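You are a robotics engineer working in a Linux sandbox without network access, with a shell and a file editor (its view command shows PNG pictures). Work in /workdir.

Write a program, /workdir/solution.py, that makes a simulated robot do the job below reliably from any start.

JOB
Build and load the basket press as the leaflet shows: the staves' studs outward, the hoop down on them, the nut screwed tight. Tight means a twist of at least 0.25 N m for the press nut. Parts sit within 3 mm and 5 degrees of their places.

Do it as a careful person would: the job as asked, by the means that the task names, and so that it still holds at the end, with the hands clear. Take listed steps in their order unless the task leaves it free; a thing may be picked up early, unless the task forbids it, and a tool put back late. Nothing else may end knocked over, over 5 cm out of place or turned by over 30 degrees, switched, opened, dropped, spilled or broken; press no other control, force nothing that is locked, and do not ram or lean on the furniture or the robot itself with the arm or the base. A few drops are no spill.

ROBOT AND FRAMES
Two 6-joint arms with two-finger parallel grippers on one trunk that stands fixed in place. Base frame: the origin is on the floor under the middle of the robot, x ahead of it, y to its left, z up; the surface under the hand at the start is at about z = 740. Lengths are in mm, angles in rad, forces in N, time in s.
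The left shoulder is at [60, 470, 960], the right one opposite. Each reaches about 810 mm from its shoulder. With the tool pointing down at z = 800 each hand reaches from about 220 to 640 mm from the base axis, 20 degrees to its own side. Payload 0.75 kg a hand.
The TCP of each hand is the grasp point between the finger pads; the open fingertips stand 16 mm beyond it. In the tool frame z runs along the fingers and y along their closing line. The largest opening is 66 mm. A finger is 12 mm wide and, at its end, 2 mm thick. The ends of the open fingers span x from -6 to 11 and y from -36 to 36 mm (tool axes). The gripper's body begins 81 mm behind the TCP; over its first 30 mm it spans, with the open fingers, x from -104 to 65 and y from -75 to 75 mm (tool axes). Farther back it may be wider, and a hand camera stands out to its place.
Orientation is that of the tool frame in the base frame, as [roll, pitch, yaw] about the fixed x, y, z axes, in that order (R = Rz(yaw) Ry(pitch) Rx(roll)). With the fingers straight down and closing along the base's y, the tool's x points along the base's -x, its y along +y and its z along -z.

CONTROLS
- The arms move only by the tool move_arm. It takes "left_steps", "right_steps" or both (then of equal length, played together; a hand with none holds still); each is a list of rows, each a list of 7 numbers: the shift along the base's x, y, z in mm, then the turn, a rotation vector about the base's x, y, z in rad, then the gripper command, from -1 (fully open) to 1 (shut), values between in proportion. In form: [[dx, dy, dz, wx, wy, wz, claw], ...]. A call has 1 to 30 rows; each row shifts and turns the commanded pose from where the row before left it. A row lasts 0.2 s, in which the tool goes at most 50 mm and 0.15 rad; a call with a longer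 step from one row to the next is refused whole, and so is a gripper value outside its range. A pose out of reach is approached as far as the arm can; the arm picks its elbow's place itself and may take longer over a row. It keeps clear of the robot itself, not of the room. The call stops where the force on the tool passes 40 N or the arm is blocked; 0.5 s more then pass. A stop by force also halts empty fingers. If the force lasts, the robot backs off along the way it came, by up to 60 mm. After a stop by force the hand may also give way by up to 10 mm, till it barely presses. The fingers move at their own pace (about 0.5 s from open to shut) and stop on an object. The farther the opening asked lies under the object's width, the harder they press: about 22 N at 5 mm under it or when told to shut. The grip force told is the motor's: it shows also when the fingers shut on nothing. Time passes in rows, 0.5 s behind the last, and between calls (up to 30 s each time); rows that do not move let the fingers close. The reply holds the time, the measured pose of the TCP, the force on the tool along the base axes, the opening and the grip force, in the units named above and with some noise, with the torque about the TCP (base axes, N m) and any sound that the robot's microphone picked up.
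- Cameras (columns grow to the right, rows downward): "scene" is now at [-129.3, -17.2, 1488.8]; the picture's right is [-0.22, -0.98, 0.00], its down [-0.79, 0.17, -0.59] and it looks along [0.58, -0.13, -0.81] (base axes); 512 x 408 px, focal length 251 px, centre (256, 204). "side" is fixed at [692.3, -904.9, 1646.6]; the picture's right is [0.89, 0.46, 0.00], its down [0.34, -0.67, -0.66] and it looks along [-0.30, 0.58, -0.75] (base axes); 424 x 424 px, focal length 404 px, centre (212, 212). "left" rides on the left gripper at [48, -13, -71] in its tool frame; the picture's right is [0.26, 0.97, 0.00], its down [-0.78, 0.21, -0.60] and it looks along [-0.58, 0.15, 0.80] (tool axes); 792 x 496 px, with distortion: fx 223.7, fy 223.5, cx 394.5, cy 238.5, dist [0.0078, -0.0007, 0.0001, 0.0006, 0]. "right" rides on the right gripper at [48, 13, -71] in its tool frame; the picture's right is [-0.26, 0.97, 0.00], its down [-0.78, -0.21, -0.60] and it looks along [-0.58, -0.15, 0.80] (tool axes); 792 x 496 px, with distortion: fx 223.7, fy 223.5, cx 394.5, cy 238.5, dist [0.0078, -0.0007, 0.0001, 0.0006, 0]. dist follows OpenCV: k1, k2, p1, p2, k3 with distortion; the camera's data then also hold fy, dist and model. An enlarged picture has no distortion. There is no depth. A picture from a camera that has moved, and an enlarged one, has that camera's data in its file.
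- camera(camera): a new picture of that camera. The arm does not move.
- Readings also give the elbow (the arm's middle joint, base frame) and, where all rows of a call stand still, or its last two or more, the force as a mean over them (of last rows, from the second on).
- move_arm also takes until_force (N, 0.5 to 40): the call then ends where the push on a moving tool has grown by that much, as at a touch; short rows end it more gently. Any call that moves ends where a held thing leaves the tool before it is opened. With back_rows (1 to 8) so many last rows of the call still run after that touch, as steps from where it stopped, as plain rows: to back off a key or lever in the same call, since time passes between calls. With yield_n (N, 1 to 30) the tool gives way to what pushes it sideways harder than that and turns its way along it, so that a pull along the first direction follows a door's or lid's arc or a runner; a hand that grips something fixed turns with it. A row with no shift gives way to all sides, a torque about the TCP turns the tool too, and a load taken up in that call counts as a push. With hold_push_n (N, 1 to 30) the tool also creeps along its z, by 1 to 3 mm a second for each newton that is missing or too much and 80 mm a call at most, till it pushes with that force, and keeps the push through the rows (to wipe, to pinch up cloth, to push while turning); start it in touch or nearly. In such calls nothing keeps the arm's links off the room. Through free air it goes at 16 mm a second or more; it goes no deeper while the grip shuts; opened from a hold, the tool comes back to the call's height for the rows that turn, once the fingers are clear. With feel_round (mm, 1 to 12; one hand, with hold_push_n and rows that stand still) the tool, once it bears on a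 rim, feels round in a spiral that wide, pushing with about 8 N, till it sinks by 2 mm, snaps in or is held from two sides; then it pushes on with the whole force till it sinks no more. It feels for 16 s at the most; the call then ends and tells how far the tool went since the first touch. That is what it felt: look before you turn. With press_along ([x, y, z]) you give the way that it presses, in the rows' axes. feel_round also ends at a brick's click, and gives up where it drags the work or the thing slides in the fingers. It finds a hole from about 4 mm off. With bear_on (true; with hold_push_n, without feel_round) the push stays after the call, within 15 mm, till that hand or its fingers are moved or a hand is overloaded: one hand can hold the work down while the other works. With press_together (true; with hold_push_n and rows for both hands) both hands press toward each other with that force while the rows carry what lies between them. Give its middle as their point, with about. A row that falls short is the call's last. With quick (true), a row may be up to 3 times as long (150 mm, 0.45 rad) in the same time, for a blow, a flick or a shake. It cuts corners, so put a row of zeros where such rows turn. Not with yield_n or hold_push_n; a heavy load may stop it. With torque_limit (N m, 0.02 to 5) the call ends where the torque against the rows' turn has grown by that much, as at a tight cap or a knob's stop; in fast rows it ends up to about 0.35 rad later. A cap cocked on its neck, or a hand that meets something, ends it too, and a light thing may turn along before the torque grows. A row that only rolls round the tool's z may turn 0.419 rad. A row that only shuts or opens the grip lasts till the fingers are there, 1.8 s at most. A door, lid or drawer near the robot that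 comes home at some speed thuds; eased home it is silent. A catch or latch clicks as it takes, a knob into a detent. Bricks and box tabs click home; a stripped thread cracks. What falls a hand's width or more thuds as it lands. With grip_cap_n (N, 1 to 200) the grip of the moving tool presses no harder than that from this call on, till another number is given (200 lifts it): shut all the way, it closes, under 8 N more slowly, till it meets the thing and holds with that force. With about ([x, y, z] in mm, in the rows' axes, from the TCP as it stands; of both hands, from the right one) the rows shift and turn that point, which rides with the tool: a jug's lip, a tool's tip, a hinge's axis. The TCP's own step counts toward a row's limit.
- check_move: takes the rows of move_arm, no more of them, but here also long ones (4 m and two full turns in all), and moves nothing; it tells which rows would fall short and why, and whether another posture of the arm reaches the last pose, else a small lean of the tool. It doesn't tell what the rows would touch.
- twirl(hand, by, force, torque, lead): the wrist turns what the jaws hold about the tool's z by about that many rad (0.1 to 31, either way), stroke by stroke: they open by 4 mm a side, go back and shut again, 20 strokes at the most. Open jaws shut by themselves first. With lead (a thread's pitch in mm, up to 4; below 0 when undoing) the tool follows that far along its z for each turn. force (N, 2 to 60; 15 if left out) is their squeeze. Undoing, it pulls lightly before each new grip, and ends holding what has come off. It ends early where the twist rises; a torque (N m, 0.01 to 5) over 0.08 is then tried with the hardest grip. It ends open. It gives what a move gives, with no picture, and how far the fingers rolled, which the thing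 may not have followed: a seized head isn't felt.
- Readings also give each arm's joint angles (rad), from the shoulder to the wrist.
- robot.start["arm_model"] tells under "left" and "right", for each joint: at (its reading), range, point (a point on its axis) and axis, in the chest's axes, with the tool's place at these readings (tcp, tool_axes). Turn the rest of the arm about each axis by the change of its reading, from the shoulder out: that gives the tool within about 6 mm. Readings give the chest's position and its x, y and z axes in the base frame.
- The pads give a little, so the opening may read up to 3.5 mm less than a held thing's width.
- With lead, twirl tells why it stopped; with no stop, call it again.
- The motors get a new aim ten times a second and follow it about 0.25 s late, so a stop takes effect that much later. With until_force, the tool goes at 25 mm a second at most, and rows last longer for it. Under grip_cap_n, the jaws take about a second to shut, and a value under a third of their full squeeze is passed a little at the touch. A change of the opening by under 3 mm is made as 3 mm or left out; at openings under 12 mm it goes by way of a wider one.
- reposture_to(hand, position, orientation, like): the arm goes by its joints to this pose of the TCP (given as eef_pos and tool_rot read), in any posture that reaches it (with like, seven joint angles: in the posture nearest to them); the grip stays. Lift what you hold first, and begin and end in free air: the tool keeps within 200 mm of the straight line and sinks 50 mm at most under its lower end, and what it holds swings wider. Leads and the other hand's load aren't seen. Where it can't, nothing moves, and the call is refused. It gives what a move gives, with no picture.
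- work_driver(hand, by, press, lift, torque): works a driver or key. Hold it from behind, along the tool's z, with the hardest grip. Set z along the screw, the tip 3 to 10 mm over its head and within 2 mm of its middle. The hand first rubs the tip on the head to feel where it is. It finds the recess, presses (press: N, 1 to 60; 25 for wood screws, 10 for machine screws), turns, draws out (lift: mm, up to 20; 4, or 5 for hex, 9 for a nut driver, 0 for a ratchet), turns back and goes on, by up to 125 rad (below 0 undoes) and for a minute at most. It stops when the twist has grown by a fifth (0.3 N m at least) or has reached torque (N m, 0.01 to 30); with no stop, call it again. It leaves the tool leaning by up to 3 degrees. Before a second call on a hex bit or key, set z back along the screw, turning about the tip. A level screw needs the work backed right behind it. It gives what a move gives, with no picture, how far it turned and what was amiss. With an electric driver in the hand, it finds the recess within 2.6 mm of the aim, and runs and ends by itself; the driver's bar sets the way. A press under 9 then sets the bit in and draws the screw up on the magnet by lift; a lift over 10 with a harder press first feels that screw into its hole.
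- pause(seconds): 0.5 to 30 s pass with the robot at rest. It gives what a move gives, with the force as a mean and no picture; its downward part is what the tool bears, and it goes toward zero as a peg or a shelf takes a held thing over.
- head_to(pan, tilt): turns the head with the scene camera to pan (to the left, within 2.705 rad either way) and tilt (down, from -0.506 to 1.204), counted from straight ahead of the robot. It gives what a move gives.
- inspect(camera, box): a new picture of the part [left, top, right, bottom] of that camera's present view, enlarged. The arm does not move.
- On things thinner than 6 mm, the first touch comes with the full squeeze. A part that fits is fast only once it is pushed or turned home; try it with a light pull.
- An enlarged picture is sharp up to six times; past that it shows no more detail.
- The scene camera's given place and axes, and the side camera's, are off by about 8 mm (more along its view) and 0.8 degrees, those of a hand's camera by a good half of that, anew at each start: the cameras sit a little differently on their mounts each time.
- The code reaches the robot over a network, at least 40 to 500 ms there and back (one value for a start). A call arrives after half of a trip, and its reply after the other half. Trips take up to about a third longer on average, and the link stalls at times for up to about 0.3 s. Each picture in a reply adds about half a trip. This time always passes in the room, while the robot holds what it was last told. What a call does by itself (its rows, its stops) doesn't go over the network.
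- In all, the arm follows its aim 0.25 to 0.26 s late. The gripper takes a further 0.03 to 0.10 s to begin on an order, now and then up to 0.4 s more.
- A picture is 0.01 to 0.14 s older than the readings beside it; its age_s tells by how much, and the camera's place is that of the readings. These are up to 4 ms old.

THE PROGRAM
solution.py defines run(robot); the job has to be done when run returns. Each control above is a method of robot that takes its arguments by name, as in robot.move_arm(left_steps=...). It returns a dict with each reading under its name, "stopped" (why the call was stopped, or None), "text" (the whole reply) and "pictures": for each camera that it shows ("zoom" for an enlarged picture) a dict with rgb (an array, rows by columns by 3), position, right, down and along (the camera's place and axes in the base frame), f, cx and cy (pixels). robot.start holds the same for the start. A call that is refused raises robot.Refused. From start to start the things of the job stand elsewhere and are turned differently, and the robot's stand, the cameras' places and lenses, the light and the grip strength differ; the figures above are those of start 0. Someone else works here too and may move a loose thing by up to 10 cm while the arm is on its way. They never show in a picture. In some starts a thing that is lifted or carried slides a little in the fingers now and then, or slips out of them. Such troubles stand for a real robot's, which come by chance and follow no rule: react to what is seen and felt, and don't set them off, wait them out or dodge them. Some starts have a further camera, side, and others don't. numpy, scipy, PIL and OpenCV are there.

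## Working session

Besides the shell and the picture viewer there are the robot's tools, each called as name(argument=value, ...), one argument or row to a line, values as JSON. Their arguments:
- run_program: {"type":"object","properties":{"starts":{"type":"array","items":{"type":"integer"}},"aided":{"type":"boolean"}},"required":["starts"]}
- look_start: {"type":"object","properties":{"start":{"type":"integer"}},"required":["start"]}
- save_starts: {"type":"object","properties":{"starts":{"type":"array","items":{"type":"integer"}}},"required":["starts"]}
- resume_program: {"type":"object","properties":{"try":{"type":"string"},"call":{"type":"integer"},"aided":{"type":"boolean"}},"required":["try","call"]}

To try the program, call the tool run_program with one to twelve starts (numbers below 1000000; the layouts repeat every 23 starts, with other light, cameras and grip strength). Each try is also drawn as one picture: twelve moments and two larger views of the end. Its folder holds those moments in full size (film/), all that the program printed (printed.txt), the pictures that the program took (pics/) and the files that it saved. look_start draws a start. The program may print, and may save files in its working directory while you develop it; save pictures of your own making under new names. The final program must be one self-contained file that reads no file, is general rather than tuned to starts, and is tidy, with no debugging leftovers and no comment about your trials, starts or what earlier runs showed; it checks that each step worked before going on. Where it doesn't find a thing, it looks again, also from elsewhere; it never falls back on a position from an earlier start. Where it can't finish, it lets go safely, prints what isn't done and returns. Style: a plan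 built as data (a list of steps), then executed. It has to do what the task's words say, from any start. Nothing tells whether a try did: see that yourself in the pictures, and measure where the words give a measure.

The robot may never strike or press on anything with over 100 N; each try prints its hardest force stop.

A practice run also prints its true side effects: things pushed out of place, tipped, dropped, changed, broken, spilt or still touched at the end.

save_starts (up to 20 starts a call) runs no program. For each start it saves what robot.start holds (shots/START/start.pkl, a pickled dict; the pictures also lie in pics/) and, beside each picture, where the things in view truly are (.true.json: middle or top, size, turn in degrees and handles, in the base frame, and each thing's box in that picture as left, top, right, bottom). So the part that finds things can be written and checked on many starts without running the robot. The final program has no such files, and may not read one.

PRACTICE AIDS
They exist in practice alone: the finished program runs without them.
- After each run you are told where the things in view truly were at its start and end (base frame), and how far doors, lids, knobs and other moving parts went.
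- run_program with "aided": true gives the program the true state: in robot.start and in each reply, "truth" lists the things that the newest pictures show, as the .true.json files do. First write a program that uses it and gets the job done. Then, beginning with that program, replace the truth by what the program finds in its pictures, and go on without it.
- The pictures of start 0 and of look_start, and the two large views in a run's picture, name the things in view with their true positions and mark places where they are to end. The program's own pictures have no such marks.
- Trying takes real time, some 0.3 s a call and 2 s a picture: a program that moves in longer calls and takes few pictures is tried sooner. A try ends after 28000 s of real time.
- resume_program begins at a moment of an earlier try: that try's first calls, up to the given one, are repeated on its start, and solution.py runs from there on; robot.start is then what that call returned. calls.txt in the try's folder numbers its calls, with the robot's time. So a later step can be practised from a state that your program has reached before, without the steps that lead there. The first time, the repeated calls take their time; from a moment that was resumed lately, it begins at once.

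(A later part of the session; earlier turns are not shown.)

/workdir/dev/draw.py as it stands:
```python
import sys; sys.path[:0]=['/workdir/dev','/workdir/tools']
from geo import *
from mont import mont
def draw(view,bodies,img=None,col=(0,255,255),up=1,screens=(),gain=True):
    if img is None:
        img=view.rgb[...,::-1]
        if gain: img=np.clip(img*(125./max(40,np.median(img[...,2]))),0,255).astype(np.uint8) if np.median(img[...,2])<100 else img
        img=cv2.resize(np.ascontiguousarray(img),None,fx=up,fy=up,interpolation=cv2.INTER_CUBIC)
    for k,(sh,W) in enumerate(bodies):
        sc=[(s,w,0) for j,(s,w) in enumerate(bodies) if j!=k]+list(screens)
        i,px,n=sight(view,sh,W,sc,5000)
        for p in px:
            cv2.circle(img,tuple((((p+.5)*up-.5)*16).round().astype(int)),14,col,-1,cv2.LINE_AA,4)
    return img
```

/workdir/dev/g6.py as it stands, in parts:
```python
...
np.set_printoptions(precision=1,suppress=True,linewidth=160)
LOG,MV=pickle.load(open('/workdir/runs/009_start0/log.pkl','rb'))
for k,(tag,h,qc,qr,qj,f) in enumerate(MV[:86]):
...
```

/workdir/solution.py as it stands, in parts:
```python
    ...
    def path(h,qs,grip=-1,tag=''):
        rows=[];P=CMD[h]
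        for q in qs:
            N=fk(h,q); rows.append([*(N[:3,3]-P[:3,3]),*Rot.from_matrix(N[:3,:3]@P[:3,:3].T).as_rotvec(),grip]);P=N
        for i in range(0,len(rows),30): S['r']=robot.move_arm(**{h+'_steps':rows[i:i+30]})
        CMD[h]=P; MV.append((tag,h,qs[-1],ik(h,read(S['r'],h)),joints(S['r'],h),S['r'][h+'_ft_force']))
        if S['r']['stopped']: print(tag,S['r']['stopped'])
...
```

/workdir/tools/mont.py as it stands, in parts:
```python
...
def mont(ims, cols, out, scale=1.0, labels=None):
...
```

```bash
cd /workdir && cat solution.py dev/bundle.py dev/g4.py dev/g5.py tools/mont.py tools/truth.py; python3 -c "
import pickle,sys
sys.path.insert(0,'dev')
B,c,P=pickle.load(open('dev/b2.pkl','rb'))
for k,v in P.items(): print(k,{a:round(b,1) for a,b in v.items()})
"; python3 tools/truth.py | head -120
```

```text
import numpy as np, pickle, os, time, sys
sys.path.insert(0,'/workdir/dev')
from kin import *
LOG=[];MV=[]
def run(robot):
    S={'r':robot.start}; CMD={h:read(robot.start,h) for h in SIDE}
    def path(h,qs,grip=-1,tag=''):
        rows=[];P=CMD[h]
        for q in qs:
            N=fk(h,q); rows.append([*(N[:3,3]-P[:3,3]),*Rot.from_matrix(N[:3,:3]@P[:3,:3].T).as_rotvec(),grip]);P=N
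        for i in range(0,len(rows),30): S['r']=robot.move_arm(**{h+'_steps':rows[i:i+30]})
        CMD[h]=P; MV.append((tag,h,qs[-1],ik(h,read(S['r'],h)),joints(S['r'],h),S['r'][h+'_ft_force']))
        if S['r']['stopped']: print(tag,S['r']['stopped'])
    def go(h,M,grip=-1):
        q0=ik(h,CMD[h]); q1=ik(h,M)
        n=int(max(np.abs(q1-q0).max()/0.07,np.linalg.norm(M[:3,3]-CMD[h][:3,3])/25))+1
        path(h,[q0+(q1-q0)*min(1,i/n) for i in range(1,n+2)],grip,'go')
    def shot(cam,tag,box=None,at=None,half=None):
        if at is not None:
            p0=robot.start['pictures'][cam]; C=T(np.array([p0['right'],p0['down'],p0['along']]).T,p0['position'])
            x=C[:3,:3].T@(np.array(at)-C[:3,3]); u=x[0]/x[2]*p0['f']+p0['cx']; v=x[1]/x[2]*p0['f']+p0['cy']; k=half*p0['f']/x[2]
            H,W=p0['rgb'].shape[:2]
            box=[int(max(0,u-k)),int(max(0,v-k)),int(min(W,u+k)),int(min(H,v+k))]
        r=robot.inspect(camera=cam,box=box)
        LOG.append(dict(tag=tag,cam=cam,pic=r['pictures']['zoom'],r={a:b for a,b in S['r'].items() if a not in('pictures','truth')}))
    go('left',T(DOWN,[260,380,1120]))
    for P in([400,-200,990],[300,-20,930]):
        go('right',T(DOWN,[P[0],P[1],1050]));go('right',T(DOWN,P)); q=ik('right',CMD['right'])
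        for d in [*range(0,7),*range(6,-7,-1),*range(-6,1)]: path('right',[q+d*0.004]*2,tag='sweep')
        up=ik('right',T(DOWN,np.array(P)+[0,0,12]))-q; lead=np.sign(up+1e-6)*np.maximum(np.abs(up),.025)
        for k in range(6):
            qq=q+(k//2)*0.001
            path('right',[qq+lead,qq+lead,qq+lead*.6,qq+lead*.3,qq+lead*.1,qq,qq],tag='lead')
        for k in range(6):
            qq=q+(k//2)*0.001
            path('right',[qq+(-1)**(i//2+k)*.02*(1-(i//2)/8) for i in range(16)]+[qq],tag='dither')
    for yaw,tilt,g in[(0,0,-1),(1.57,0,-1),(3.14,0,1),(-1.57,0,0),(.8,-.9,-1),(.5,-1.3,1)]:
        M=T(rz(yaw)@DOWN@ry(tilt),[330,-250,1000] if tilt==0 else [560,-60,1030]); go('right',M,g); path('right',[ik('right',M)]*3,g)
        for c in('scene','side'): shot(c,'hand',at=M[:3,3]-100*M[:3,2],half=170)
        shot('right','fingers',box=[0,0,792,496])
    go('right',T(DOWN,[260,-500,1120]))
    for c in('scene','side'): shot(c,'all',box=[0,0,*robot.start['pictures'][c]['rgb'].shape[1::-1]]); shot(c,'leaflet',at=[750,-100,850],half=300)
    shot('left','all',box=[0,0,792,496])
    pickle.dump((LOG,MV),open('log.pkl','wb'))
from draw import *
from par import *
from scipy.spatial import cKDTree
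import pickle,time,copy
np.set_printoptions(precision=2,suppress=True,linewidth=160)
def bundle(views,group,cam_prior,B,body_prior,PARS,free,spans,screens=None,sig=1.0,only=None):
    """views: list of View; group[i]: camera unknown id; B: list of [name,W]; only[i]: body numbers in view i"""
    ng=max(group)+1; keys=[(n,k) for n in free for k in free[n]]
    N=6*ng+6*len(B)+len(keys); tot=np.zeros(N)
    pri=np.r_[np.concatenate([cam_prior[g] for g in range(ng)]),np.concatenate(body_prior),np.full(len(keys),3.)]
    for span in spans:
        SH={n:mk(n,PARS[n]) for n in set(b[0] for b in B)}
        D={}
        for n,k in keys:
            p=dict(PARS[n]);p[k]+=0.02; s2=mk(n,p); s=SH[n]
            f=lambda s:np.c_[s.points,np.abs(s.along)*3]
            d,j=cKDTree(f(s2)).query(f(s)); dd=(s2.points[j]-s.points); dd-=s.along*(dd*s.along).sum(1)[:,None]
            dd[np.linalg.norm(dd,axis=1)>.1]=0; D[n,k]=dd/0.02
        J=[];O=[];S=[];who=[]
        for i,v in enumerate(views):
            for b,(n,W) in enumerate(B):
                if only and b not in only[i]: continue
                sc=[(SH[m],X,0.) for j,(m,X) in enumerate(B) if j!=b and (not only or j in only[i])]+(screens(i) if screens else [])
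                idx,px,nr=sight(v,SH[n],W,sc,900 if n=='press' else 250)
                if len(idx)<8: continue
                off,st=crossings(v,px,nr,6)
                P=carry(W,SH[n].points[idx]); j=np.zeros((len(idx),N),np.float32)
                j[:,6*group[i]:6*group[i]+6]=-levers(v,v.camera,P,nr)
                lv=levers(v,W,P,nr); j[:,6*ng+6*b:6*ng+6*b+6]=lv
                for a,(m,k) in enumerate(keys):
                    if m==n: j[:,6*ng+6*len(B)+a]=(lv[:,:3]*D[m,k][idx]).sum(1)
                J.append(j);O.append(off);S.append(st);who+=[i]*len(idx)
        J=np.vstack(J);O=np.vstack(O);S=np.vstack(S);who=np.array(who);x=np.zeros(N)
        for s in np.geomspace(span,max(span/2,.8),4):
            m=O-(J@x)[:,None]; w=S*np.exp(-.5*(m/s)**2); w/=.15+w.sum(1,keepdims=True)
            A=((J.T*w.sum(1).astype(np.float32))@J).astype(float)/(4*s*s)+np.diag(1/pri**2); x=np.linalg.solve(A,J.T@(w*O).sum(1)/(4*s*s)-tot/pri**2)
        tot+=x
        for i,v in enumerate(views): v.camera=v.camera@twist(x[6*group[i]:6*group[i]+6])
        for b in range(len(B)): B[b][1]=B[b][1]@twist(x[6*ng+6*b:6*ng+6*b+6])
        for a,(n,k) in enumerate(keys): PARS[n][k]+=x[6*ng+6*len(B)+a]
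        hit=(S*np.exp(-.5*(m/1.3)**2)).max(1)
        print(span,len(J),hit.mean().round(3))
    print('per view',{i:round(float(hit[who==i].mean()),2) for i in set(who.tolist())})
    sd=np.sqrt(np.diag(np.linalg.inv(A)))[6*ng+6*len(B):]
    for n in free: print(n,' '.join('%s=%.2f(%.2f)'%(k,PARS[n][k],sd[keys.index((n,k))]) for k in free[n]))
from bundle import *
import kin
from scipy.optimize import least_squares
L=pickle.load(open('/workdir/runs/007_start0/log.pkl','rb'))
B,cams,P=pickle.load(open('b2.pkl','rb'))
for i in (0,9): print(untwist(inv(View.of(L[i]['pic']).camera)@cams[i]))
for h in('right','left'):
    I=[i for i in range(18,len(L),2) if L[i]['cam']==h]
    Q=[];C=[]
    for i in I:
        M=kin.read(L[i]['r'],h); C0=View.of(L[i]['pic']).camera; mount=inv(M)@C0
        q=kin.ik(h,M); Tt=cams[i]@inv(mount); dq=kin.ik(h,Tt)-q
        print(i,q,'dq deg',np.degrees(dq),'tcp err',(Tt-M)[:3,3])
        Q.append(q);C.append(cams[i])
    print(mount.round(4))
    def res(x,pr=True):
        r=[]
        for q,c in zip(Q,C):
            M=kin.fk(h,q+x[:6])@twist(x[6:12])@mount
            e=untwist(inv(M)@c); r.append(np.r_[e[:3],e[3:]*250])
        return np.r_[np.concatenate(r),x/np.array([.03]*6+[3]*3+[.008]*3)*.7] if pr else np.array(r)
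    s=least_squares(res,np.zeros(12)); print(np.degrees(s.x[:6]),s.x[6:9],np.degrees(s.x[9:])); print(res(s.x,False).std(0)); print(res(s.x,False))
from bundle import *
import kin
from scipy.optimize import least_squares
L=pickle.load(open('/workdir/runs/007_start0/log.pkl','rb'))
B,cams,P=pickle.load(open('b2.pkl','rb'))
h='right'
I=[i for i in range(18,len(L),2) if L[i]['cam']==h]
Q=[kin.ik(h,kin.read(L[i]['r'],h)) for i in I];C=[cams[i] for i in I]
mount=inv(kin.read(L[18]['r'],h))@View.of(L[18]['pic']).camera
prev=[kin.joints(pickle.load(open('/workdir/shots/0/start.pkl','rb')),h)]+Q[:-1]
def fk(q,x):
    M=shift(60,-470,960)@twist(x['base'])@turn('z',q[0])@turn('y',q[1])@shift(59.55,0,300+x['len'][0])@turn('y',q[2])@shift(0,0,300+x['len'][1])@turn('z',q[3])@turn('y',q[4])@turn('z',q[5])@shift(0,0,199.8)
    return M@twist(x['mount'])
PR=dict(off=[.04]*6,mount=[3]*3+[.008]*3,gain=[.03]*6,len=[5,5],base=[5]*3+[.01]*3,grav=[.03]*3,back=[.005]*6,sin=[.02]*12,sin2=[.02]*12)
for use in(['gain'],['len'],['base'],['grav'],['back'],['sin'],['sin2'],['gain','grav'],['gain','back'],['gain','grav','back'],['sin','grav','back'],['gain','len','base','grav','back']):
    ks=['off','mount']+use
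    def un(x):
        d={k:np.zeros(len(v)) for k,v in PR.items()};a=0
        for k in ks: d[k]=x[a:a+len(PR[k])]*PR[k];a+=len(PR[k])
        return d
    def res(x,pr=True):
        d=un(x);r=[]
        for q,c,p in zip(Q,C,prev):
            g=np.array([0,np.sin(q[1]+.2)+.6*np.sin(q[1]+q[2]),np.sin(q[1]+q[2]),0,kin.fk(h,q)[:2,2]@[np.cos(q[0]),np.sin(q[0])],0])*np.r_[0,d['grav'][:2],0,d['grav'][2],0]
            M=fk(q+d['off']+d['gain']*(q-[0,0,1.5,0,1.5,0])+g+d['back']*np.sign(q-p)+d['sin'][:6]*np.sin(q)+d['sin'][6:]*np.cos(q)+d['sin2'][:6]*np.sin(2*q)+d['sin2'][6:]*np.cos(2*q),d)@mount
            e=untwist(inv(M)@c); r.append(np.r_[e[:3],e[3:]*250])
        return np.r_[np.concatenate(r),x*.5] if pr else np.array(r)
    s=least_squares(res,np.zeros(sum(len(PR[k]) for k in ks))); print(use,res(s.x,False).std(0),{k:(un(s.x)[k]*(1 if k in('len',) else 100)).round(1).tolist() for k in use})
import sys, numpy as np, cv2
def mont(ims, cols, out, scale=1.0, labels=None):
    ims=[cv2.imread(i) if isinstance(i,str) else i for i in ims]
    ims=[cv2.resize(i,None,fx=scale,fy=scale,interpolation=cv2.INTER_AREA if scale<1 else cv2.INTER_CUBIC) for i in ims]
    h=max(i.shape[0] for i in ims); w=max(i.shape[1] for i in ims)
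    rows=(len(ims)+cols-1)//cols
    M=np.zeros((rows*h,cols*w,3),np.uint8)
    for k,i in enumerate(ims):
        r,c=divmod(k,cols); M[r*h:r*h+i.shape[0],c*w:c*w+i.shape[1]]=i
        if labels: cv2.putText(M,str(labels[k]),(c*w+4,r*h+16),0,0.55,(0,255,255),2)
    cv2.imwrite(out,M)
if __name__=='__main__':
    mont(sys.argv[4:],int(sys.argv[2]),sys.argv[1],float(sys.argv[3]),[s.split('/')[-1][:-4] for s in sys.argv[4:]])
import json,glob,sys
def truth(s):
    T={}
    for f in glob.glob(f'/workdir/shots/{s}/pics/*.true.json'):
        for t in json.load(open(f))['things']:
            T[(t['name'],tuple(t['centre']))]=t
    return [T[k] for k in sorted(T)]
if __name__=='__main__':
    import pickle
    for s in range(23):
        T=truth(s)
        d=pickle.load(open(f'/workdir/shots/{s}/start.pkl','rb'))
        print(s,len(T),'chest',d['chest position'],'L',d['left_eef_pos'],'R',d['right_eef_pos'], list(d['pictures']), d['pictures']['left']['f'],d['pictures']['left']['rgb'].shape, d['pictures']['scene']['f'])
        print('   ',' '.join(f"{t['name'].split()[1][:3]}({t['centre'][0]:.0f},{t['centre'][1]:.0f},{t['yaw']:.0f})" for t in T), set(t['foot_top_z'][0] for t in T), set((t['name'][-3:],tuple(t['size'])) for t in T) if s<3 else '', set(t['tilt'] for t in T))
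press {'floor': np.float64(51.7), 'ring': np.float64(13.9), 'a0': np.float64(48.8), 'a1': np.float64(51.8), 'a2': np.float64(62.3), 'a3': np.float64(67.0), 'sl': np.float64(18.3), 'ri': np.float64(90.6), 'ro': np.float64(95.9), 'rim': np.float64(12.0), 'under': np.float64(-6.0), 'ribw': np.float64(5.6), 'ribh': np.float64(9.5), 'post': np.float64(7.0), 'thr': np.float64(46.8), 'rt': np.float64(7.1), 'top': np.float64(136.7), 'cham': np.float64(2.0), 'bolt': 108.0, 'f0': np.float64(80.8), 'f1': np.float64(117.7), 'fw': np.float64(12.0), 'fh': np.float64(5.7)}
stave {'w': np.float64(17.8), 't': np.float64(4.8), 'h': 104.0, 'co': np.float64(2.8), 'ho': np.float64(5.2), 'ci': np.float64(-0.1), 'hi': np.float64(3.0), 'cb': 0.5, 'hb': 3.0, 'sw': np.float64(6.7), 's0': np.float64(67.5), 's1': np.float64(73.2), 'sd': np.float64(4.7)}
parcel {'a': np.float64(45.4), 'y0': np.float64(-17.8), 'y1': np.float64(18.4), 'd': np.float64(46.4), 'h': np.float64(78.3), 'r': 2.0, 's0': 26.0, 's1': 54.0}
board {'a': np.float64(50.4), 'y0': np.float64(-24.9), 'y1': np.float64(24.7), 'd': np.float64(50.3), 't': np.float64(11.5), 'nw': np.float64(8.4), 'nd': np.float64(7.4), 'cw': np.float64(6.6), 'c0': np.float64(-9.4), 'c1': np.float64(18.0), 'h': np.float64(25.7)}
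block {'w': np.float64(12.9), 'l': np.float64(33.8), 'h': np.float64(25.2)}
hoop {'i': np.float64(63.0), 'o': np.float64(66.1), 'h': np.float64(15.1), 'lw': np.float64(3.0), 'll': np.float64(91.7), 'l0': np.float64(0.8), 'l1': np.float64(15.3)}
nut {'fr': np.float64(28.1), 'fh': np.float64(3.5), 'hr': np.float64(13.0), 'hh': np.float64(25.7), 'br': np.float64(7.1), 'ww': np.float64(2.9), 'w0': np.float64(11.2), 'w1': np.float64(29.4), 'z0': np.float64(10.4), 'z1': np.float64(30.4)}
rack {'l': np.float64(114.8), 'w': np.float64(55.0), 'h': np.float64(23.4), 'px': np.float64(55.0), 'py': np.float64(30.0), 'sl': np.float64(19.0), 'sw': np.float64(6.0)}
0 16 chest [-0.0, -0.2, 960.1] L [283.7, 50.5, 1081.9] R [334.9, -250.2, 1083.2] ['scene', 'right', 'left', 'side'] 223.7 (496, 792, 3) 251.2
    boa(259,-561,-21) boa(280,-364,-55) hoo(488,-524,-27) sta(232,-226,-169) sta(243,203,-15) sta(306,292,86) sta(308,195,-113) sta(468,-326,54) sta(520,-189,50) sta(524,-269,156) sta(534,56,10) par(312,92,-75) par(456,-104,126) blo(271,-708,79) blo(420,-699,-32) nut(236,-14,87) {740.0} {('nut', (60.0, 53.0, 32.0)), ('ave', (36.0, 15.0, 104.0)), ('ock', (26.0, 68.0, 26.0)), ('ard', (101.0, 50.0, 27.0)), ('oop', (184.0, 132.0, 16.0)), ('cel', (92.0, 37.0, 80.0))} {0}
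1 16 chest [-0.3, -0.0, 960.1] L [273.2, 93.7, 1082.1] R [351.2, -225.8, 1082.9] ['scene', 'right', 'left', 'side'] 223.7 (496, 792, 3) 223.5
    boa(235,-314,-169) boa(493,-655,-133) hoo(438,-444,104) sta(214,123,169) sta(272,119,15) sta(280,-139,132) sta(336,59,136) sta(387,-309,169) sta(523,-47,-25) sta(535,47,-98) sta(564,208,-133) par(290,269,-14) par(435,-88,-174) blo(242,-711,-17) blo(260,-492,-64) nut(235,-53,75) {740.0} {('nut', (60.0, 53.0, 32.0)), ('ave', (36.0, 15.0, 104.0)), ('ock', (26.0, 68.0, 26.0)), ('ard', (101.0, 50.0, 27.0)), ('oop', (184.0, 132.0, 16.0)), ('cel', (92.0, 37.0, 80.0))} {0}
2 16 chest [-0.0, -0.0, 960.0] L [263.2, 121.0, 1082.9] R [267.9, -107.5, 1113.1] ['scene', 'right', 'left', 'side'] 223.7 (496, 792, 3) 264.6
    boa(300,-380,-103) boa(394,-552,-108) hoo(530,-430,88) sta(277,-167,-70) sta(291,-299,4) sta(320,-135,103) sta(463,213,-68) sta(526,-136,-91) sta(580,-49,-110) sta(598,-263,-117) sta(698,110,126) par(310,216,-96) par(338,-25,-84) blo(453,-714,-121) blo(532,-581,88) nut(260,55,-123) {740.0} {('nut', (60.0, 53.0, 32.0)), ('ave', (36.0, 15.0, 104.0)), ('ock', (26.0, 68.0, 26.0)), ('ard', (101.0, 50.0, 27.0)), ('oop', (184.0, 132.0, 16.0)), ('cel', (92.0, 37.0, 80.0))} {0}
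3 16 chest [-0.0, 0.2, 960.0] L [278.2, 76.5, 1081.9] R [311.3, -167.3, 1115.1] ['scene', 'right', 'left', 'side'] 223.7 (496, 792, 3) 241.9
    boa(388,-430,-8) boa(409,-570,153) hoo(584,-495,-84) sta(360,-287,-100) sta(372,128,5) sta(552,-137,-20) sta(593,-183,-168) sta(607,16,102) sta(619,-296,135) sta(636,-87,-159) sta(718,103,-14) par(338,46,-137) par(420,215,-57) blo(396,-719,83) blo(506,-718,39) nut(377,-117,-89) {740.0}  {0}
4 16 chest [0.0, 0.1, 960.0] L [324.7, 263.6, 1082.6] R [286.5, -34.0, 1081.4] ['scene', 'right', 'left', 'side'] 223.7 (496, 792, 3) 212.5
    boa(258,-217,56) boa(283,-376,-116) hoo(437,-461,-88) sta(268,36,170) sta(269,245,-174) sta(330,-55,64) sta(414,-272,-86) sta(482,-265,-47) sta(538,-91,-174) sta(555,30,-64) sta(555,248,-59) par(330,221,-102) par(455,-40,148) blo(238,-484,48) blo(460,-648,-52) nut(239,126,1) {747.0, 740.0}  {0}
5 16 chest [-0.1, -0.1, 960.1] L [379.2, 277.6, 1082.8] R [286.2, -35.5, 1081.4] ['scene', 'right', 'left', 'side'] 223.7 (496, 792, 3) 266.0
    boa(286,-231,-34) boa(381,-396,103) hoo(534,-230,71) sta(311,55,-108) sta(364,219,129) sta(432,77,24) sta(457,426,97) sta(517,59,-14) sta(633,255,-66) sta(641,70,-61) sta(641,156,97) par(268,-99,99) par(283,246,-61) blo(357,-571,177) blo(604,-442,108) nut(292,133,-70) {740.0}  {0}
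6 16 chest [0.0, 0.1, 960.0] L [315.9, 158.3, 1082.5] R [267.3, -109.3, 1082.5] ['scene', 'right', 'left', 'side'] 223.7 (496, 792, 3) 257.9
    boa(344,-471,-110) boa(365,-305,-84) hoo(510,-323,-77) sta(345,133,-134) sta(358,74,-165) sta(521,-22,-165) sta(575,-106,119) sta(585,157,156) sta(602,298,23) sta(604,101,-113) sta(614,-174,-108) par(336,-6,85) par(348,245,73) blo(254,-431,-38) blo(582,-625,65) nut(289,-241,-87) {740.0}  {0, 90}
7 16 chest [0.1, 0.1, 960.0] L [258.7, 128.6, 1120.9] R [265.8, -110.9, 1082.9] ['scene', 'right', 'left', 'side'] 223.7 (496, 792, 3) 243.8
    boa(357,-282,-94) boa(437,-417,52) hoo(631,-387,134) sta(297,250,-34) sta(391,253,48) sta(447,371,88) sta(458,21,162) sta(511,23,112) sta(530,-31,18) sta(551,300,162) sta(562,-132,-13) par(273,342,-106) par(312,157,-35) blo(263,-212,49) blo(273,-424,-134) nut(274,-13,86) {740.0}  {0}
8 16 chest [-0.1, 0.1, 960.2] L [277.9, 312.6, 1155.3] R [300.6, -470.3, 1157.3] ['scene', 'right', 'left', 'side'] 223.7 (496, 792, 3) 231.9
    boa(333,-197,-117) boa(372,-336,122) hoo(545,-263,81) sta(250,-28,175) sta(437,72,-179) sta(573,12,145) sta(576,171,-54) sta(597,382,-80) sta(607,111,131) sta(618,-59,-81) sta(630,281,20) par(281,308,128) par(328,188,-178) blo(318,-573,-124) blo(473,-415,-51) nut(373,313,-2) {740.0}  {0, 90}
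9 16 chest [-0.1, 0.1, 960.0] L [305.4, 178.6, 1083.2] R [269.0, -102.6, 1081.9] ['scene', 'right', 'left', 'side'] 223.7 (496, 792, 3) 223.8
    boa(335,-164,110) boa(434,-598,-103) hoo(546,-389,30) sta(298,75,-100) sta(341,141,168) sta(406,-23,160) sta(430,285,143) sta(567,-67,53) sta(598,337,-18) sta(642,-178,126) sta(664,216,-39) par(353,285,108) par(399,53,-87) blo(342,-620,-4) blo(352,-376,164) nut(315,-6,64) {740.0}  {0}
10 16 chest [0.1, 0.1, 960.0] L [256.5, 133.2, 1127.6] R [269.2, -104.7, 1082.7] ['scene', 'right', 'left', 'side'] 223.7 (496, 792, 3) 254.8
    boa(251,-163,-80) boa(314,-615,133) hoo(501,-397,-99) sta(271,210,-66) sta(444,-35,-152) sta(447,327,137) sta(545,-213,-163) sta(545,320,-14) sta(586,-30,-93) sta(615,244,-164) sta(654,111,174) par(318,91,-135) par(359,278,62) blo(382,-396,14) blo(495,-579,-20) nut(277,-43,-50) {740.0}  {0}
11 16 chest [0.1, -0.1, 960.0] L [268.3, 106.8, 1082.2] R [272.6, -95.8, 1082.0] ['scene', 'right', 'left', 'side'] 223.7 (496, 792, 3) 220.4
    boa(315,-267,110) boa(327,-485,-74) hoo(554,-368,-78) sta(291,240,77) sta(384,328,-148) sta(389,154,-120) sta(490,-37,-73) sta(583,-218,170) sta(596,-59,97) sta(603,174,-88) sta(630,71,72) par(303,13,-156) par(306,109,-41) blo(334,-634,113) blo(566,-621,56) nut(299,-79,62) {740.0}  {0}
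12 16 chest [0.0, 0.2, 960.0] L [300.1, 187.0, 1107.7] R [285.4, -44.9, 1102.2] ['scene', 'right', 'left', 'side'] 223.7 (496, 792, 3) 198.4
    boa(487,-543,37) boa(503,-303,-41) hoo(701,-366,121) sta(356,153,-162) sta(432,252,64) sta(450,383,-115) sta(569,-196,-84) sta(584,72,-53) sta(628,411,-33) sta(638,216,-8) sta(662,-8,3) par(332,29,-161) par(334,277,-118) blo(346,-293,-163) blo(354,-407,56) nut(377,-151,74) {740.0}  {0}
13 16 chest [0.0, 0.0, 960.0] L [287.3, 29.4, 1081.4] R [318.5, -270.8, 1118.6] ['scene', 'right', 'left', 'side'] 223.7 (496, 792, 3) 205.4
    boa(271,-651,83) boa(365,-528,132) hoo(516,-441,-89) sta(244,104,160) sta(249,43,-85) sta(300,-108,-15) sta(388,30,34) sta(488,-73,-142) sta(488,290,-108) sta(531,247,103) sta(615,-316,121) par(300,-27,-165) par(371,156,-82) blo(357,-419,-90) blo(406,-636,17) nut(294,-175,175) {740.0}  {0}
14 16 chest [0.1, -0.1, 960.0] L [279.1, 74.1, 1081.7] R [342.5, -239.4, 1082.7] ['scene', 'right', 'left', 'side'] 223.7 (496, 792, 3) 210.0
    boa(274,-437,-98) boa(369,-308,-89) hoo(501,-445,-89) sta(247,-109,78) sta(313,-132,-6) sta(375,323,2) sta(381,233,-72) sta(529,-275,136) sta(554,-3,-110) sta(616,197,12) sta(629,247,21) par(319,126,-96) par(645,81,72) blo(277,-621,-96) blo(515,-602,-158) nut(277,-308,132) {740.0}  {0}
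15 16 chest [0.2, -0.1, 959.9] L [271.7, 99.0, 1082.0] R [259.6, -126.9, 1082.7] ['scene', 'right', 'left', 'side'] 223.7 (496, 792, 3) 261.0
    boa(368,-342,-95) boa(455,-485,5) hoo(607,-570,96) sta(293,11,-165) sta(308,-43,-142) sta(318,-134,176) sta(399,197,143) sta(429,127,146) sta(458,-2,-86) sta(561,-89,80) sta(666,-66,157) par(396,-13,-70) par(660,-176,-106) blo(311,-573,60) blo(593,-321,84) nut(314,145,-28) {740.0}  {0}
16 16 chest [0.0, -0.0, 959.9] L [261.6, 123.3, 1104.7] R [269.3, -103.8, 1082.3] ['scene', 'right', 'left', 'side'] 223.7 (496, 792, 3) 240.3
    boa(358,-295,117) boa(374,-492,-107) hoo(533,-391,-175) sta(330,-35,30) sta(370,-101,168) sta(437,-3,-69) sta(447,107,-77) sta(519,290,-125) sta(561,-28,128) sta(645,255,-179) sta(653,112,7) par(332,219,127) par(362,99,1) blo(406,-628,148) blo(522,-599,113) nut(339,-185,-104) {740.0}  {0}
17 16 chest [0.1, 0.1, 959.8] L [287.7, 17.7, 1081.4] R [357.7, -311.9, 1083.2] ['scene', 'right', 'left', 'side'] 223.7 (496, 792, 3) 248.5
    boa(337,-724,179) boa(367,-466,108) hoo(549,-524,10) sta(251,58,-124) sta(265,-8,-38) sta(298,-205,-129) sta(371,94,79) sta(490,-138,-170) sta(579,-79,173) sta(592,136,64) sta(596,46,147) par(320,-312,-118) par(360,-77,-131) blo(309,-593,-111) blo(577,-657,-84) nut(580,-160,115) {740.0}  {0}
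18 16 chest [-0.0, 0.0, 960.1] L [261.7, 123.9, 1120.4] R [266.0, -111.3, 1114.2] ['scene', 'right', 'left', 'side'] 223.7 (496, 792, 3) 217.1
    boa(290,-343,156) boa(291,-507,-66) hoo(502,-388,129) sta(323,-93,-10) sta(333,78,-121) sta(348,201,33) sta(457,-39,-70) sta(513,-65,59) sta(586,49,-136) sta(634,-72,-163) sta(666,145,-100) par(275,-163,-2) par(353,293,-22) blo(506,-608,9) blo(619,-591,-93) nut(265,15,-102) {740.0}  {0}
19 16 chest [0.1, -0.1, 960.0] L [275.9, 86.1, 1082.5] R [261.9, -122.1, 1082.5] ['scene', 'right', 'left', 'side'] 223.7 (496, 792, 3) 194.6
    boa(296,-525,72) boa(312,-276,-74) hoo(527,-372,63) sta(256,-93,167) sta(279,-165,-59) sta(285,220,-47) sta(307,130,-34) sta(383,140,139) sta(453,-78,125) sta(599,-194,-3) sta(600,146,-170) par(299,27,-153) par(577,-93,150) blo(362,-630,98) blo(457,-678,-85) nut(328,-91,-4) {740.0}  {0}
20 16 chest [0.1, -0.1, 960.1] L [283.6, 52.3, 1102.1] R [303.1, -287.9, 1128.4] ['scene', 'right', 'left', 'side'] 223.7 (496, 792, 3) 194.3
    boa(316,-537,2) boa(599,-694,29) hoo(494,-444,175) sta(270,-267,-177) sta(303,147,-78) sta(305,41,-33) sta(318,-335,-9) sta(343,100,-177) sta(429,-126,-159) sta(557,-304,45) sta(579,151,-54) par(382,-42,91) par(539,-178,153) blo(297,-743,-117) blo(655,-525,67) nut(273,-67,174) {740.0}  {0}
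21 16 chest [0.0, -0.1, 960.1] L [310.6, 168.9, 1107.1] R [276.0, -83.5, 1082.2] ['scene', 'right', 'left', 'side'] 223.7 (496, 792, 3) 212.6
    boa(282,-450,-66) boa(307,-345,-177) hoo(531,-412,179) sta(313,62,-171) sta(327,-60,76) sta(368,-6,67) sta(395,274,-103) sta(441,319,-60) sta(576,-97,-21) sta(628,73,-27) sta(630,220,69) par(328,182,-19) par(330,303,117) blo(257,-563,-154) blo(419,-566,-151) nut(449,-288,54) {740.0}  {0}
22 16 chest [0.1, -0.2, 960.1] L [276.2, 83.9, 1081.8] R [314.9, -160.4, 1082.1] ['scene', 'right', 'left', 'side'] 223.7 (496, 792, 3) 228.5
    boa(301,-652,10) boa(357,-367,92) hoo(527,-452,-87) sta(314,203,36) sta(327,-14,-78) sta(370,197,11) sta(424,320,153) sta(552,-75,-81) sta(579,-152,-126) sta(601,182,163) sta(612,98,88) par(299,-206,144) par(306,132,12) blo(378,-511,115) blo(678,-536,-127) nut(544,-241,28) {740.0}  {0}
```

View /workdir/start0/pics/000_scene.png

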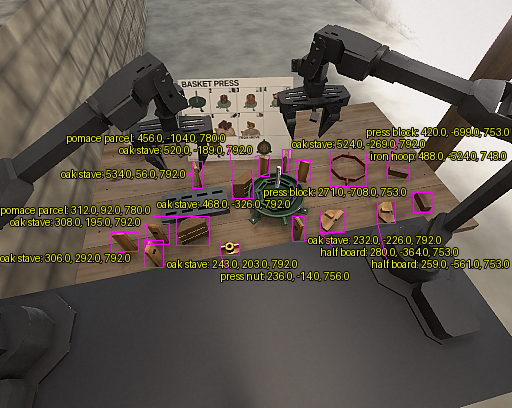

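View /workdir/start0/pics/000_right.png

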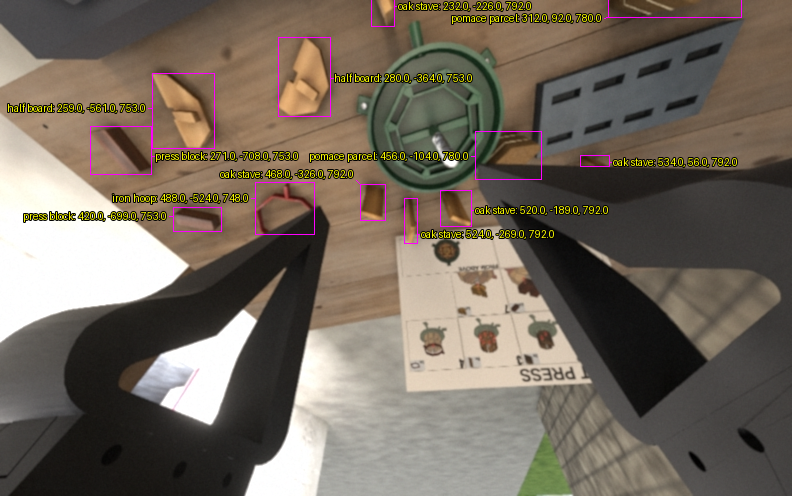

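```bash
cd /workdir && ls v runs/00*/pics | head -120; python3 -c "
import pickle
L,MV=pickle.load(open('runs/009_start0/log.pkl','rb'))
for i,l in enumerate(L): print(i,l['tag'],l['cam'],l['pic']['rgb'].shape,l['pic']['f'],l['r']['right_gripper_width'])
"
```

```text
runs/003_start0/pics:
000_left.json
000_left.png
000_right.json
000_right.png
000_scene.json
000_scene.png
000_side.json
000_side.png
002_zoom.json
002_zoom.png
003_zoom.json
003_zoom.png
004_zoom.json
004_zoom.png
005_zoom.json
005_zoom.png
006_zoom.json
006_zoom.png
007_zoom.json
007_zoom.png
009_zoom.json
009_zoom.png
010_zoom.json
010_zoom.png

runs/004_start0/pics:
000_left.json
000_left.png
000_right.json
000_right.png
000_scene.json
000_scene.png
000_side.json
000_side.png
144_right.json
144_right.png
145_zoom.json
145_zoom.png
146_zoom.json
146_zoom.png

runs/005_start8/pics:
000_left.json
000_left.png
000_right.json
000_right.png
000_scene.json
000_scene.png
000_side.json
000_side.png

runs/006_start0/pics:
000_left.json
000_left.png
000_right.json
000_right.png
000_scene.json
000_scene.png
000_side.json
000_side.png
007_zoom.json
007_zoom.png
008_zoom.json
008_zoom.png
009_zoom.json
009_zoom.png
010_zoom.json
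010_zoom.png
011_zoom.json
011_zoom.png
012_zoom.json
012_zoom.png
013_zoom.json
013_zoom.png
014_zoom.json
014_zoom.png
015_zoom.json
015_zoom.png
016_zoom.json
016_zoom.png
017_zoom.json
017_zoom.png
019_zoom.json
019_zoom.png
020_zoom.json
020_zoom.png
021_zoom.json
021_zoom.png
022_zoom.json
022_zoom.png
023_zoom.json
023_zoom.png
024_zoom.json
024_zoom.png
025_zoom.json
025_zoom.png
029_zoom.json
029_zoom.png
030_zoom.json
030_zoom.png

runs/007_start0/pics:
000_left.json
000_left.png
000_right.json
000_right.png
000_scene.json
000_scene.png
000_side.json
000_side.png
006_zoom.json
006_zoom.png
007_zoom.json
007_zoom.png
008_zoom.json
008_zoom.png
009_zoom.json
009_zoom.png
010_zoom.json
0 hand scene (408, 512, 3) 726.8 65.9
1 hand side (424, 424, 3) 1127.7 65.9
2 fingers right (498, 792, 3) 226.4 65.9
3 hand scene (408, 512, 3) 726.8 65.9
4 hand side (424, 424, 3) 1127.7 65.9
5 fingers right (498, 792, 3) 226.4 65.9
6 hand scene (408, 512, 3) 726.8 0.0
7 hand side (424, 424, 3) 1127.7 0.0
8 fingers right (498, 792, 3) 226.4 0.0
9 hand scene (408, 512, 3) 726.8 33.1
10 hand side (424, 424, 3) 1127.7 33.1
11 fingers right (498, 792, 3) 226.4 33.1
12 hand scene (408, 512, 3) 840.0 65.9
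13 hand side (424, 424, 3) 1166.1 65.9
14 fingers right (498, 792, 3) 226.4 65.9
15 hand scene (408, 512, 3) 854.0 0.0
16 hand side (424, 424, 3) 1215.7 0.0
17 fingers right (498, 792, 3) 226.4 0.0
18 all scene (408, 512, 3) 251.2 65.5
19 leaflet scene (408, 512, 3) 701.9 65.5
20 all side (424, 424, 3) 404.3 65.5
21 leaflet side (424, 424, 3) 745.3 65.5
22 all left (498, 792, 3) 226.4 65.5
```

```bash
cd /workdir && python3 -c "
import pickle,sys
sys.path[:0]=['tools']
from mont import mont
import numpy as np
L,MV=pickle.load(open('runs/009_start0/log.pkl','rb'))
g=lambda im:(255*(im[...,::-1]/255.)**.6).astype(np.uint8)
mont([g(L[i]['pic']['rgb']) for i in (0,3,6,1,4,7,12,15,16)],3,'v/a.png',1.0)
mont([g(L[i]['pic']['rgb']) for i in (2,11,8,17)],2,'v/b.png',1.0)
"; ls runs/004_start0/pics
```

```text
000_left.json
000_left.png
000_right.json
000_right.png
000_scene.json
000_scene.png
000_side.json
000_side.png
144_right.json
144_right.png
145_zoom.json
145_zoom.png
146_zoom.json
146_zoom.png
```

View /workdir/v/a.png

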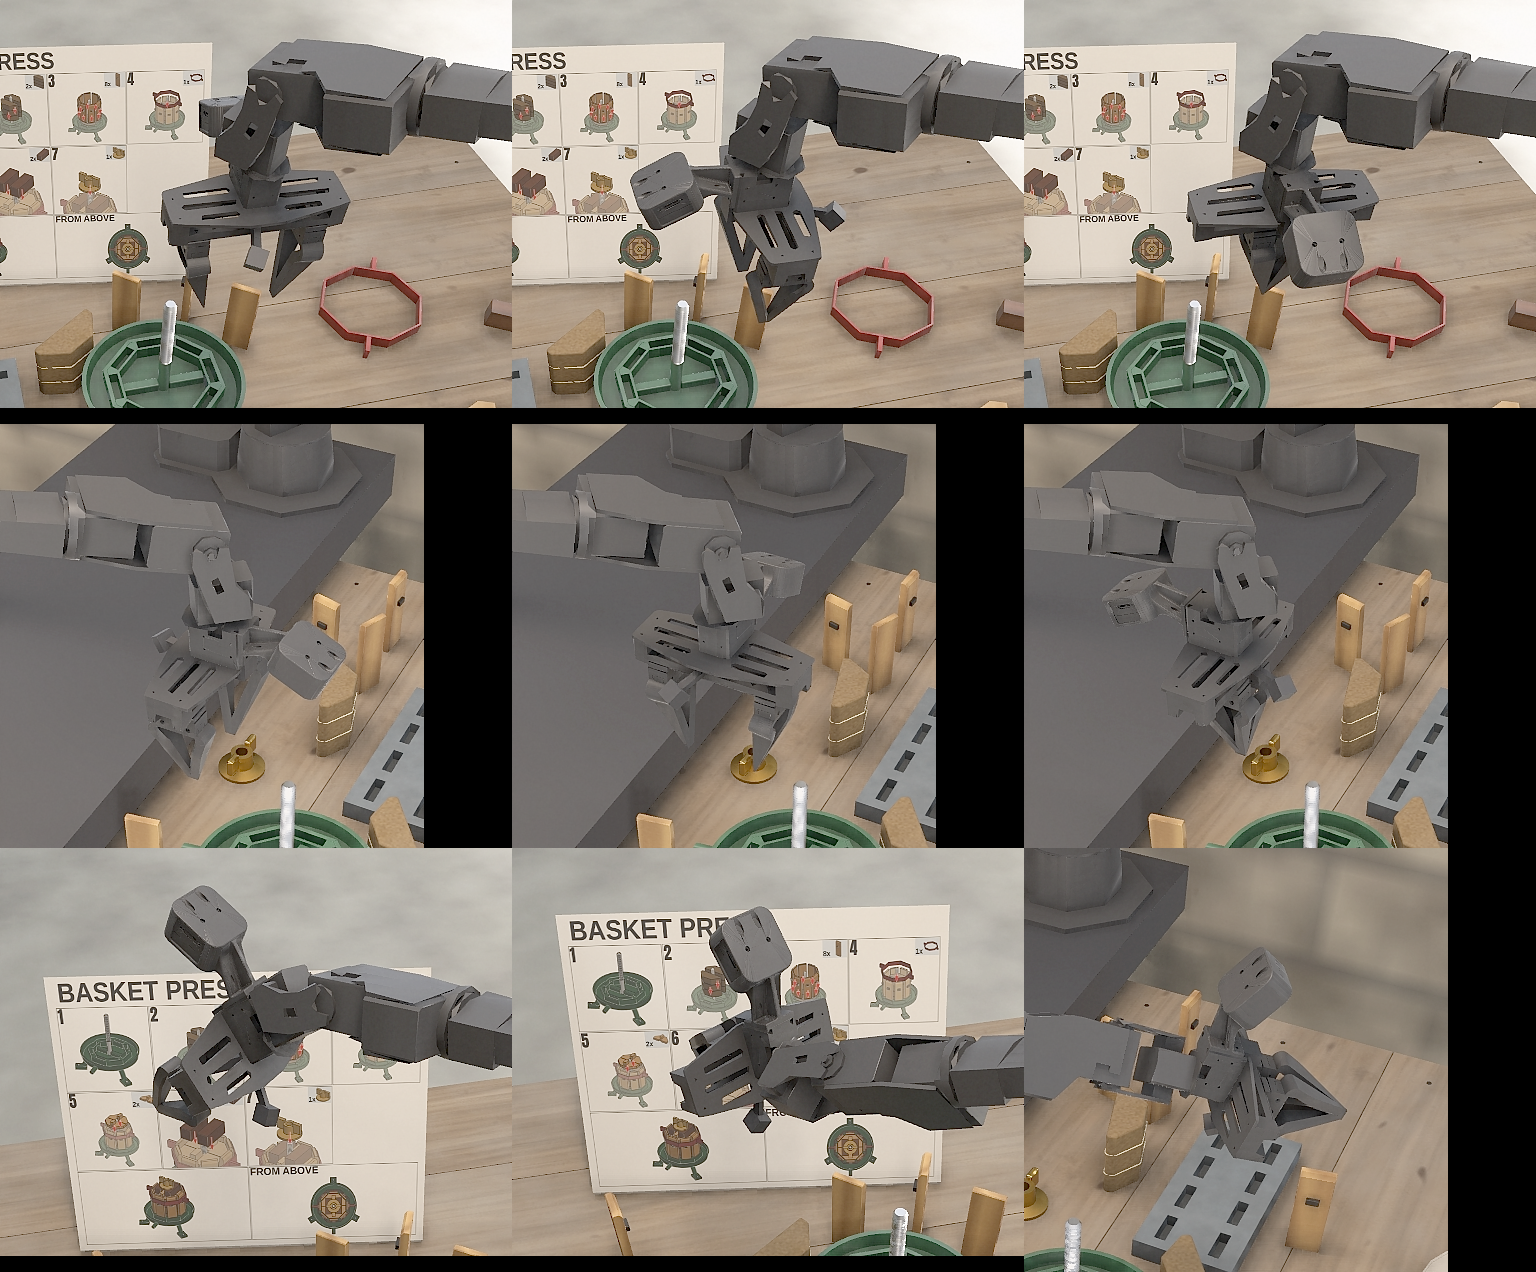

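View /workdir/v/b.png

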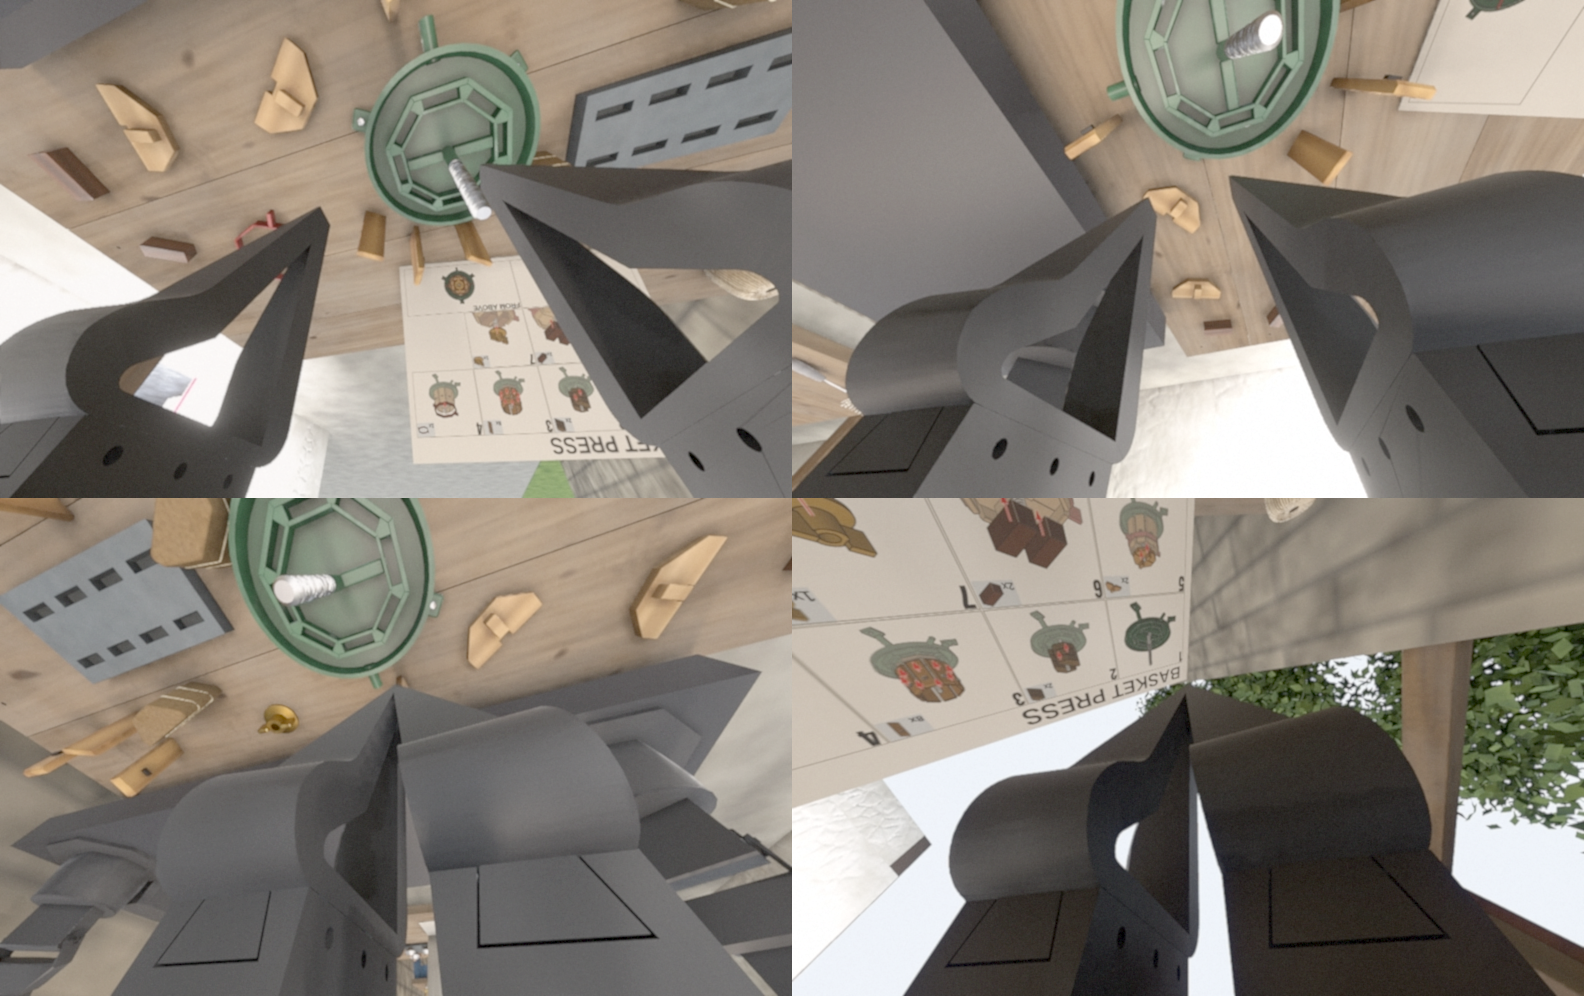

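```bash
cd /workdir && cat > dev/f0.py <<'E'
from draw import *
import pickle
L,MV=pickle.load(open('/workdir/runs/009_start0/log.pkl','rb'))
ims=[]
for i in (2,11,8):
    im=(255*(L[i]['pic']['rgb'][...,::-1]/255.)**.5).astype(np.uint8)
    im=cv2.resize(im[150:],None,fx=2,fy=2,interpolation=cv2.INTER_CUBIC)
    for u in range(0,792,50): cv2.line(im,(2*u,0),(2*u,8),(0,0,255)); cv2.putText(im,str(u),(2*u,20),0,.4,(0,0,255))
    for v in range(150,498,50): cv2.line(im,(0,2*(v-150)),(8,2*(v-150)),(0,0,255)); cv2.putText(im,str(v),(10,2*(v-150)+4),0,.4,(0,0,255))
    ims.append(im)
mont(ims[:2],1,'/workdir/v/a.png')
E
cd dev && python3 f0.py && python3 g4.py | grep -A5 -B1 '^\[\[' | head -60
```

```text
58 [ 1.05  0.1   1.72  0.19  1.1  -0.6 ] dq deg [ 1.1   0.42 -0.35 -1.24 -2.43  3.21] tcp err [1.14 9.93 0.2 ]
[[ -0.26  -0.78  -0.58  48.21]
 [  0.97  -0.21  -0.15  13.02]
 [  0.    -0.6    0.8  -70.67]
 [  0.     0.     0.     1.  ]]
[ 0.61 -0.81  1.35 -0.74 -2.68  2.36] [-2.94 -2.76 -0.74] [ 0.39 -0.12  0.17]
[3.19 2.05 2.47 0.49 0.51 0.59]
[[-0.08 -1.48  0.02 -0.44  0.2   0.33]
 [ 2.46 -0.15 -2.32 -0.4  -0.61  0.07]
 [ 1.35  1.49 -0.07 -0.52  0.29 -0.87]
 [ 2.11  0.67  1.7   0.5  -0.26 -0.82]
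 [ 0.78  2.1   3.46  0.94  0.06 -0.02]
 [-3.01 -1.76 -0.12 -0.29 -0.34  0.46]
--
68 [ 0.26 -0.25  2.11  0.3   1.26 -1.42] dq deg [-0.75 -0.44  0.21 -0.53  0.71 -1.16] tcp err [-1.82  5.7   0.53]
[[  0.26  -0.78  -0.58  47.46]
 [  0.97   0.2    0.15 -12.42]
 [  0.    -0.6    0.8  -70.77]
 [  0.     0.     0.     1.  ]]
[-0.03  0.24 -0.29 -0.56  0.52 -0.49] [ 3.89 -2.02 -1.76] [-0.19 -0.06  0.04]
[0.24 0.36 0.42 0.28 0.18 0.14]
[[ 0.47  0.47  0.09  0.43 -0.14 -0.04]
 [-0.14 -0.56 -0.17 -0.16  0.31  0.07]
 [-0.2  -0.03  0.33  0.12  0.08  0.26]
 [-0.06 -0.27 -0.8  -0.41 -0.19 -0.14]
 [-0.12  0.25  0.33  0.01 -0.02 -0.08]]
```

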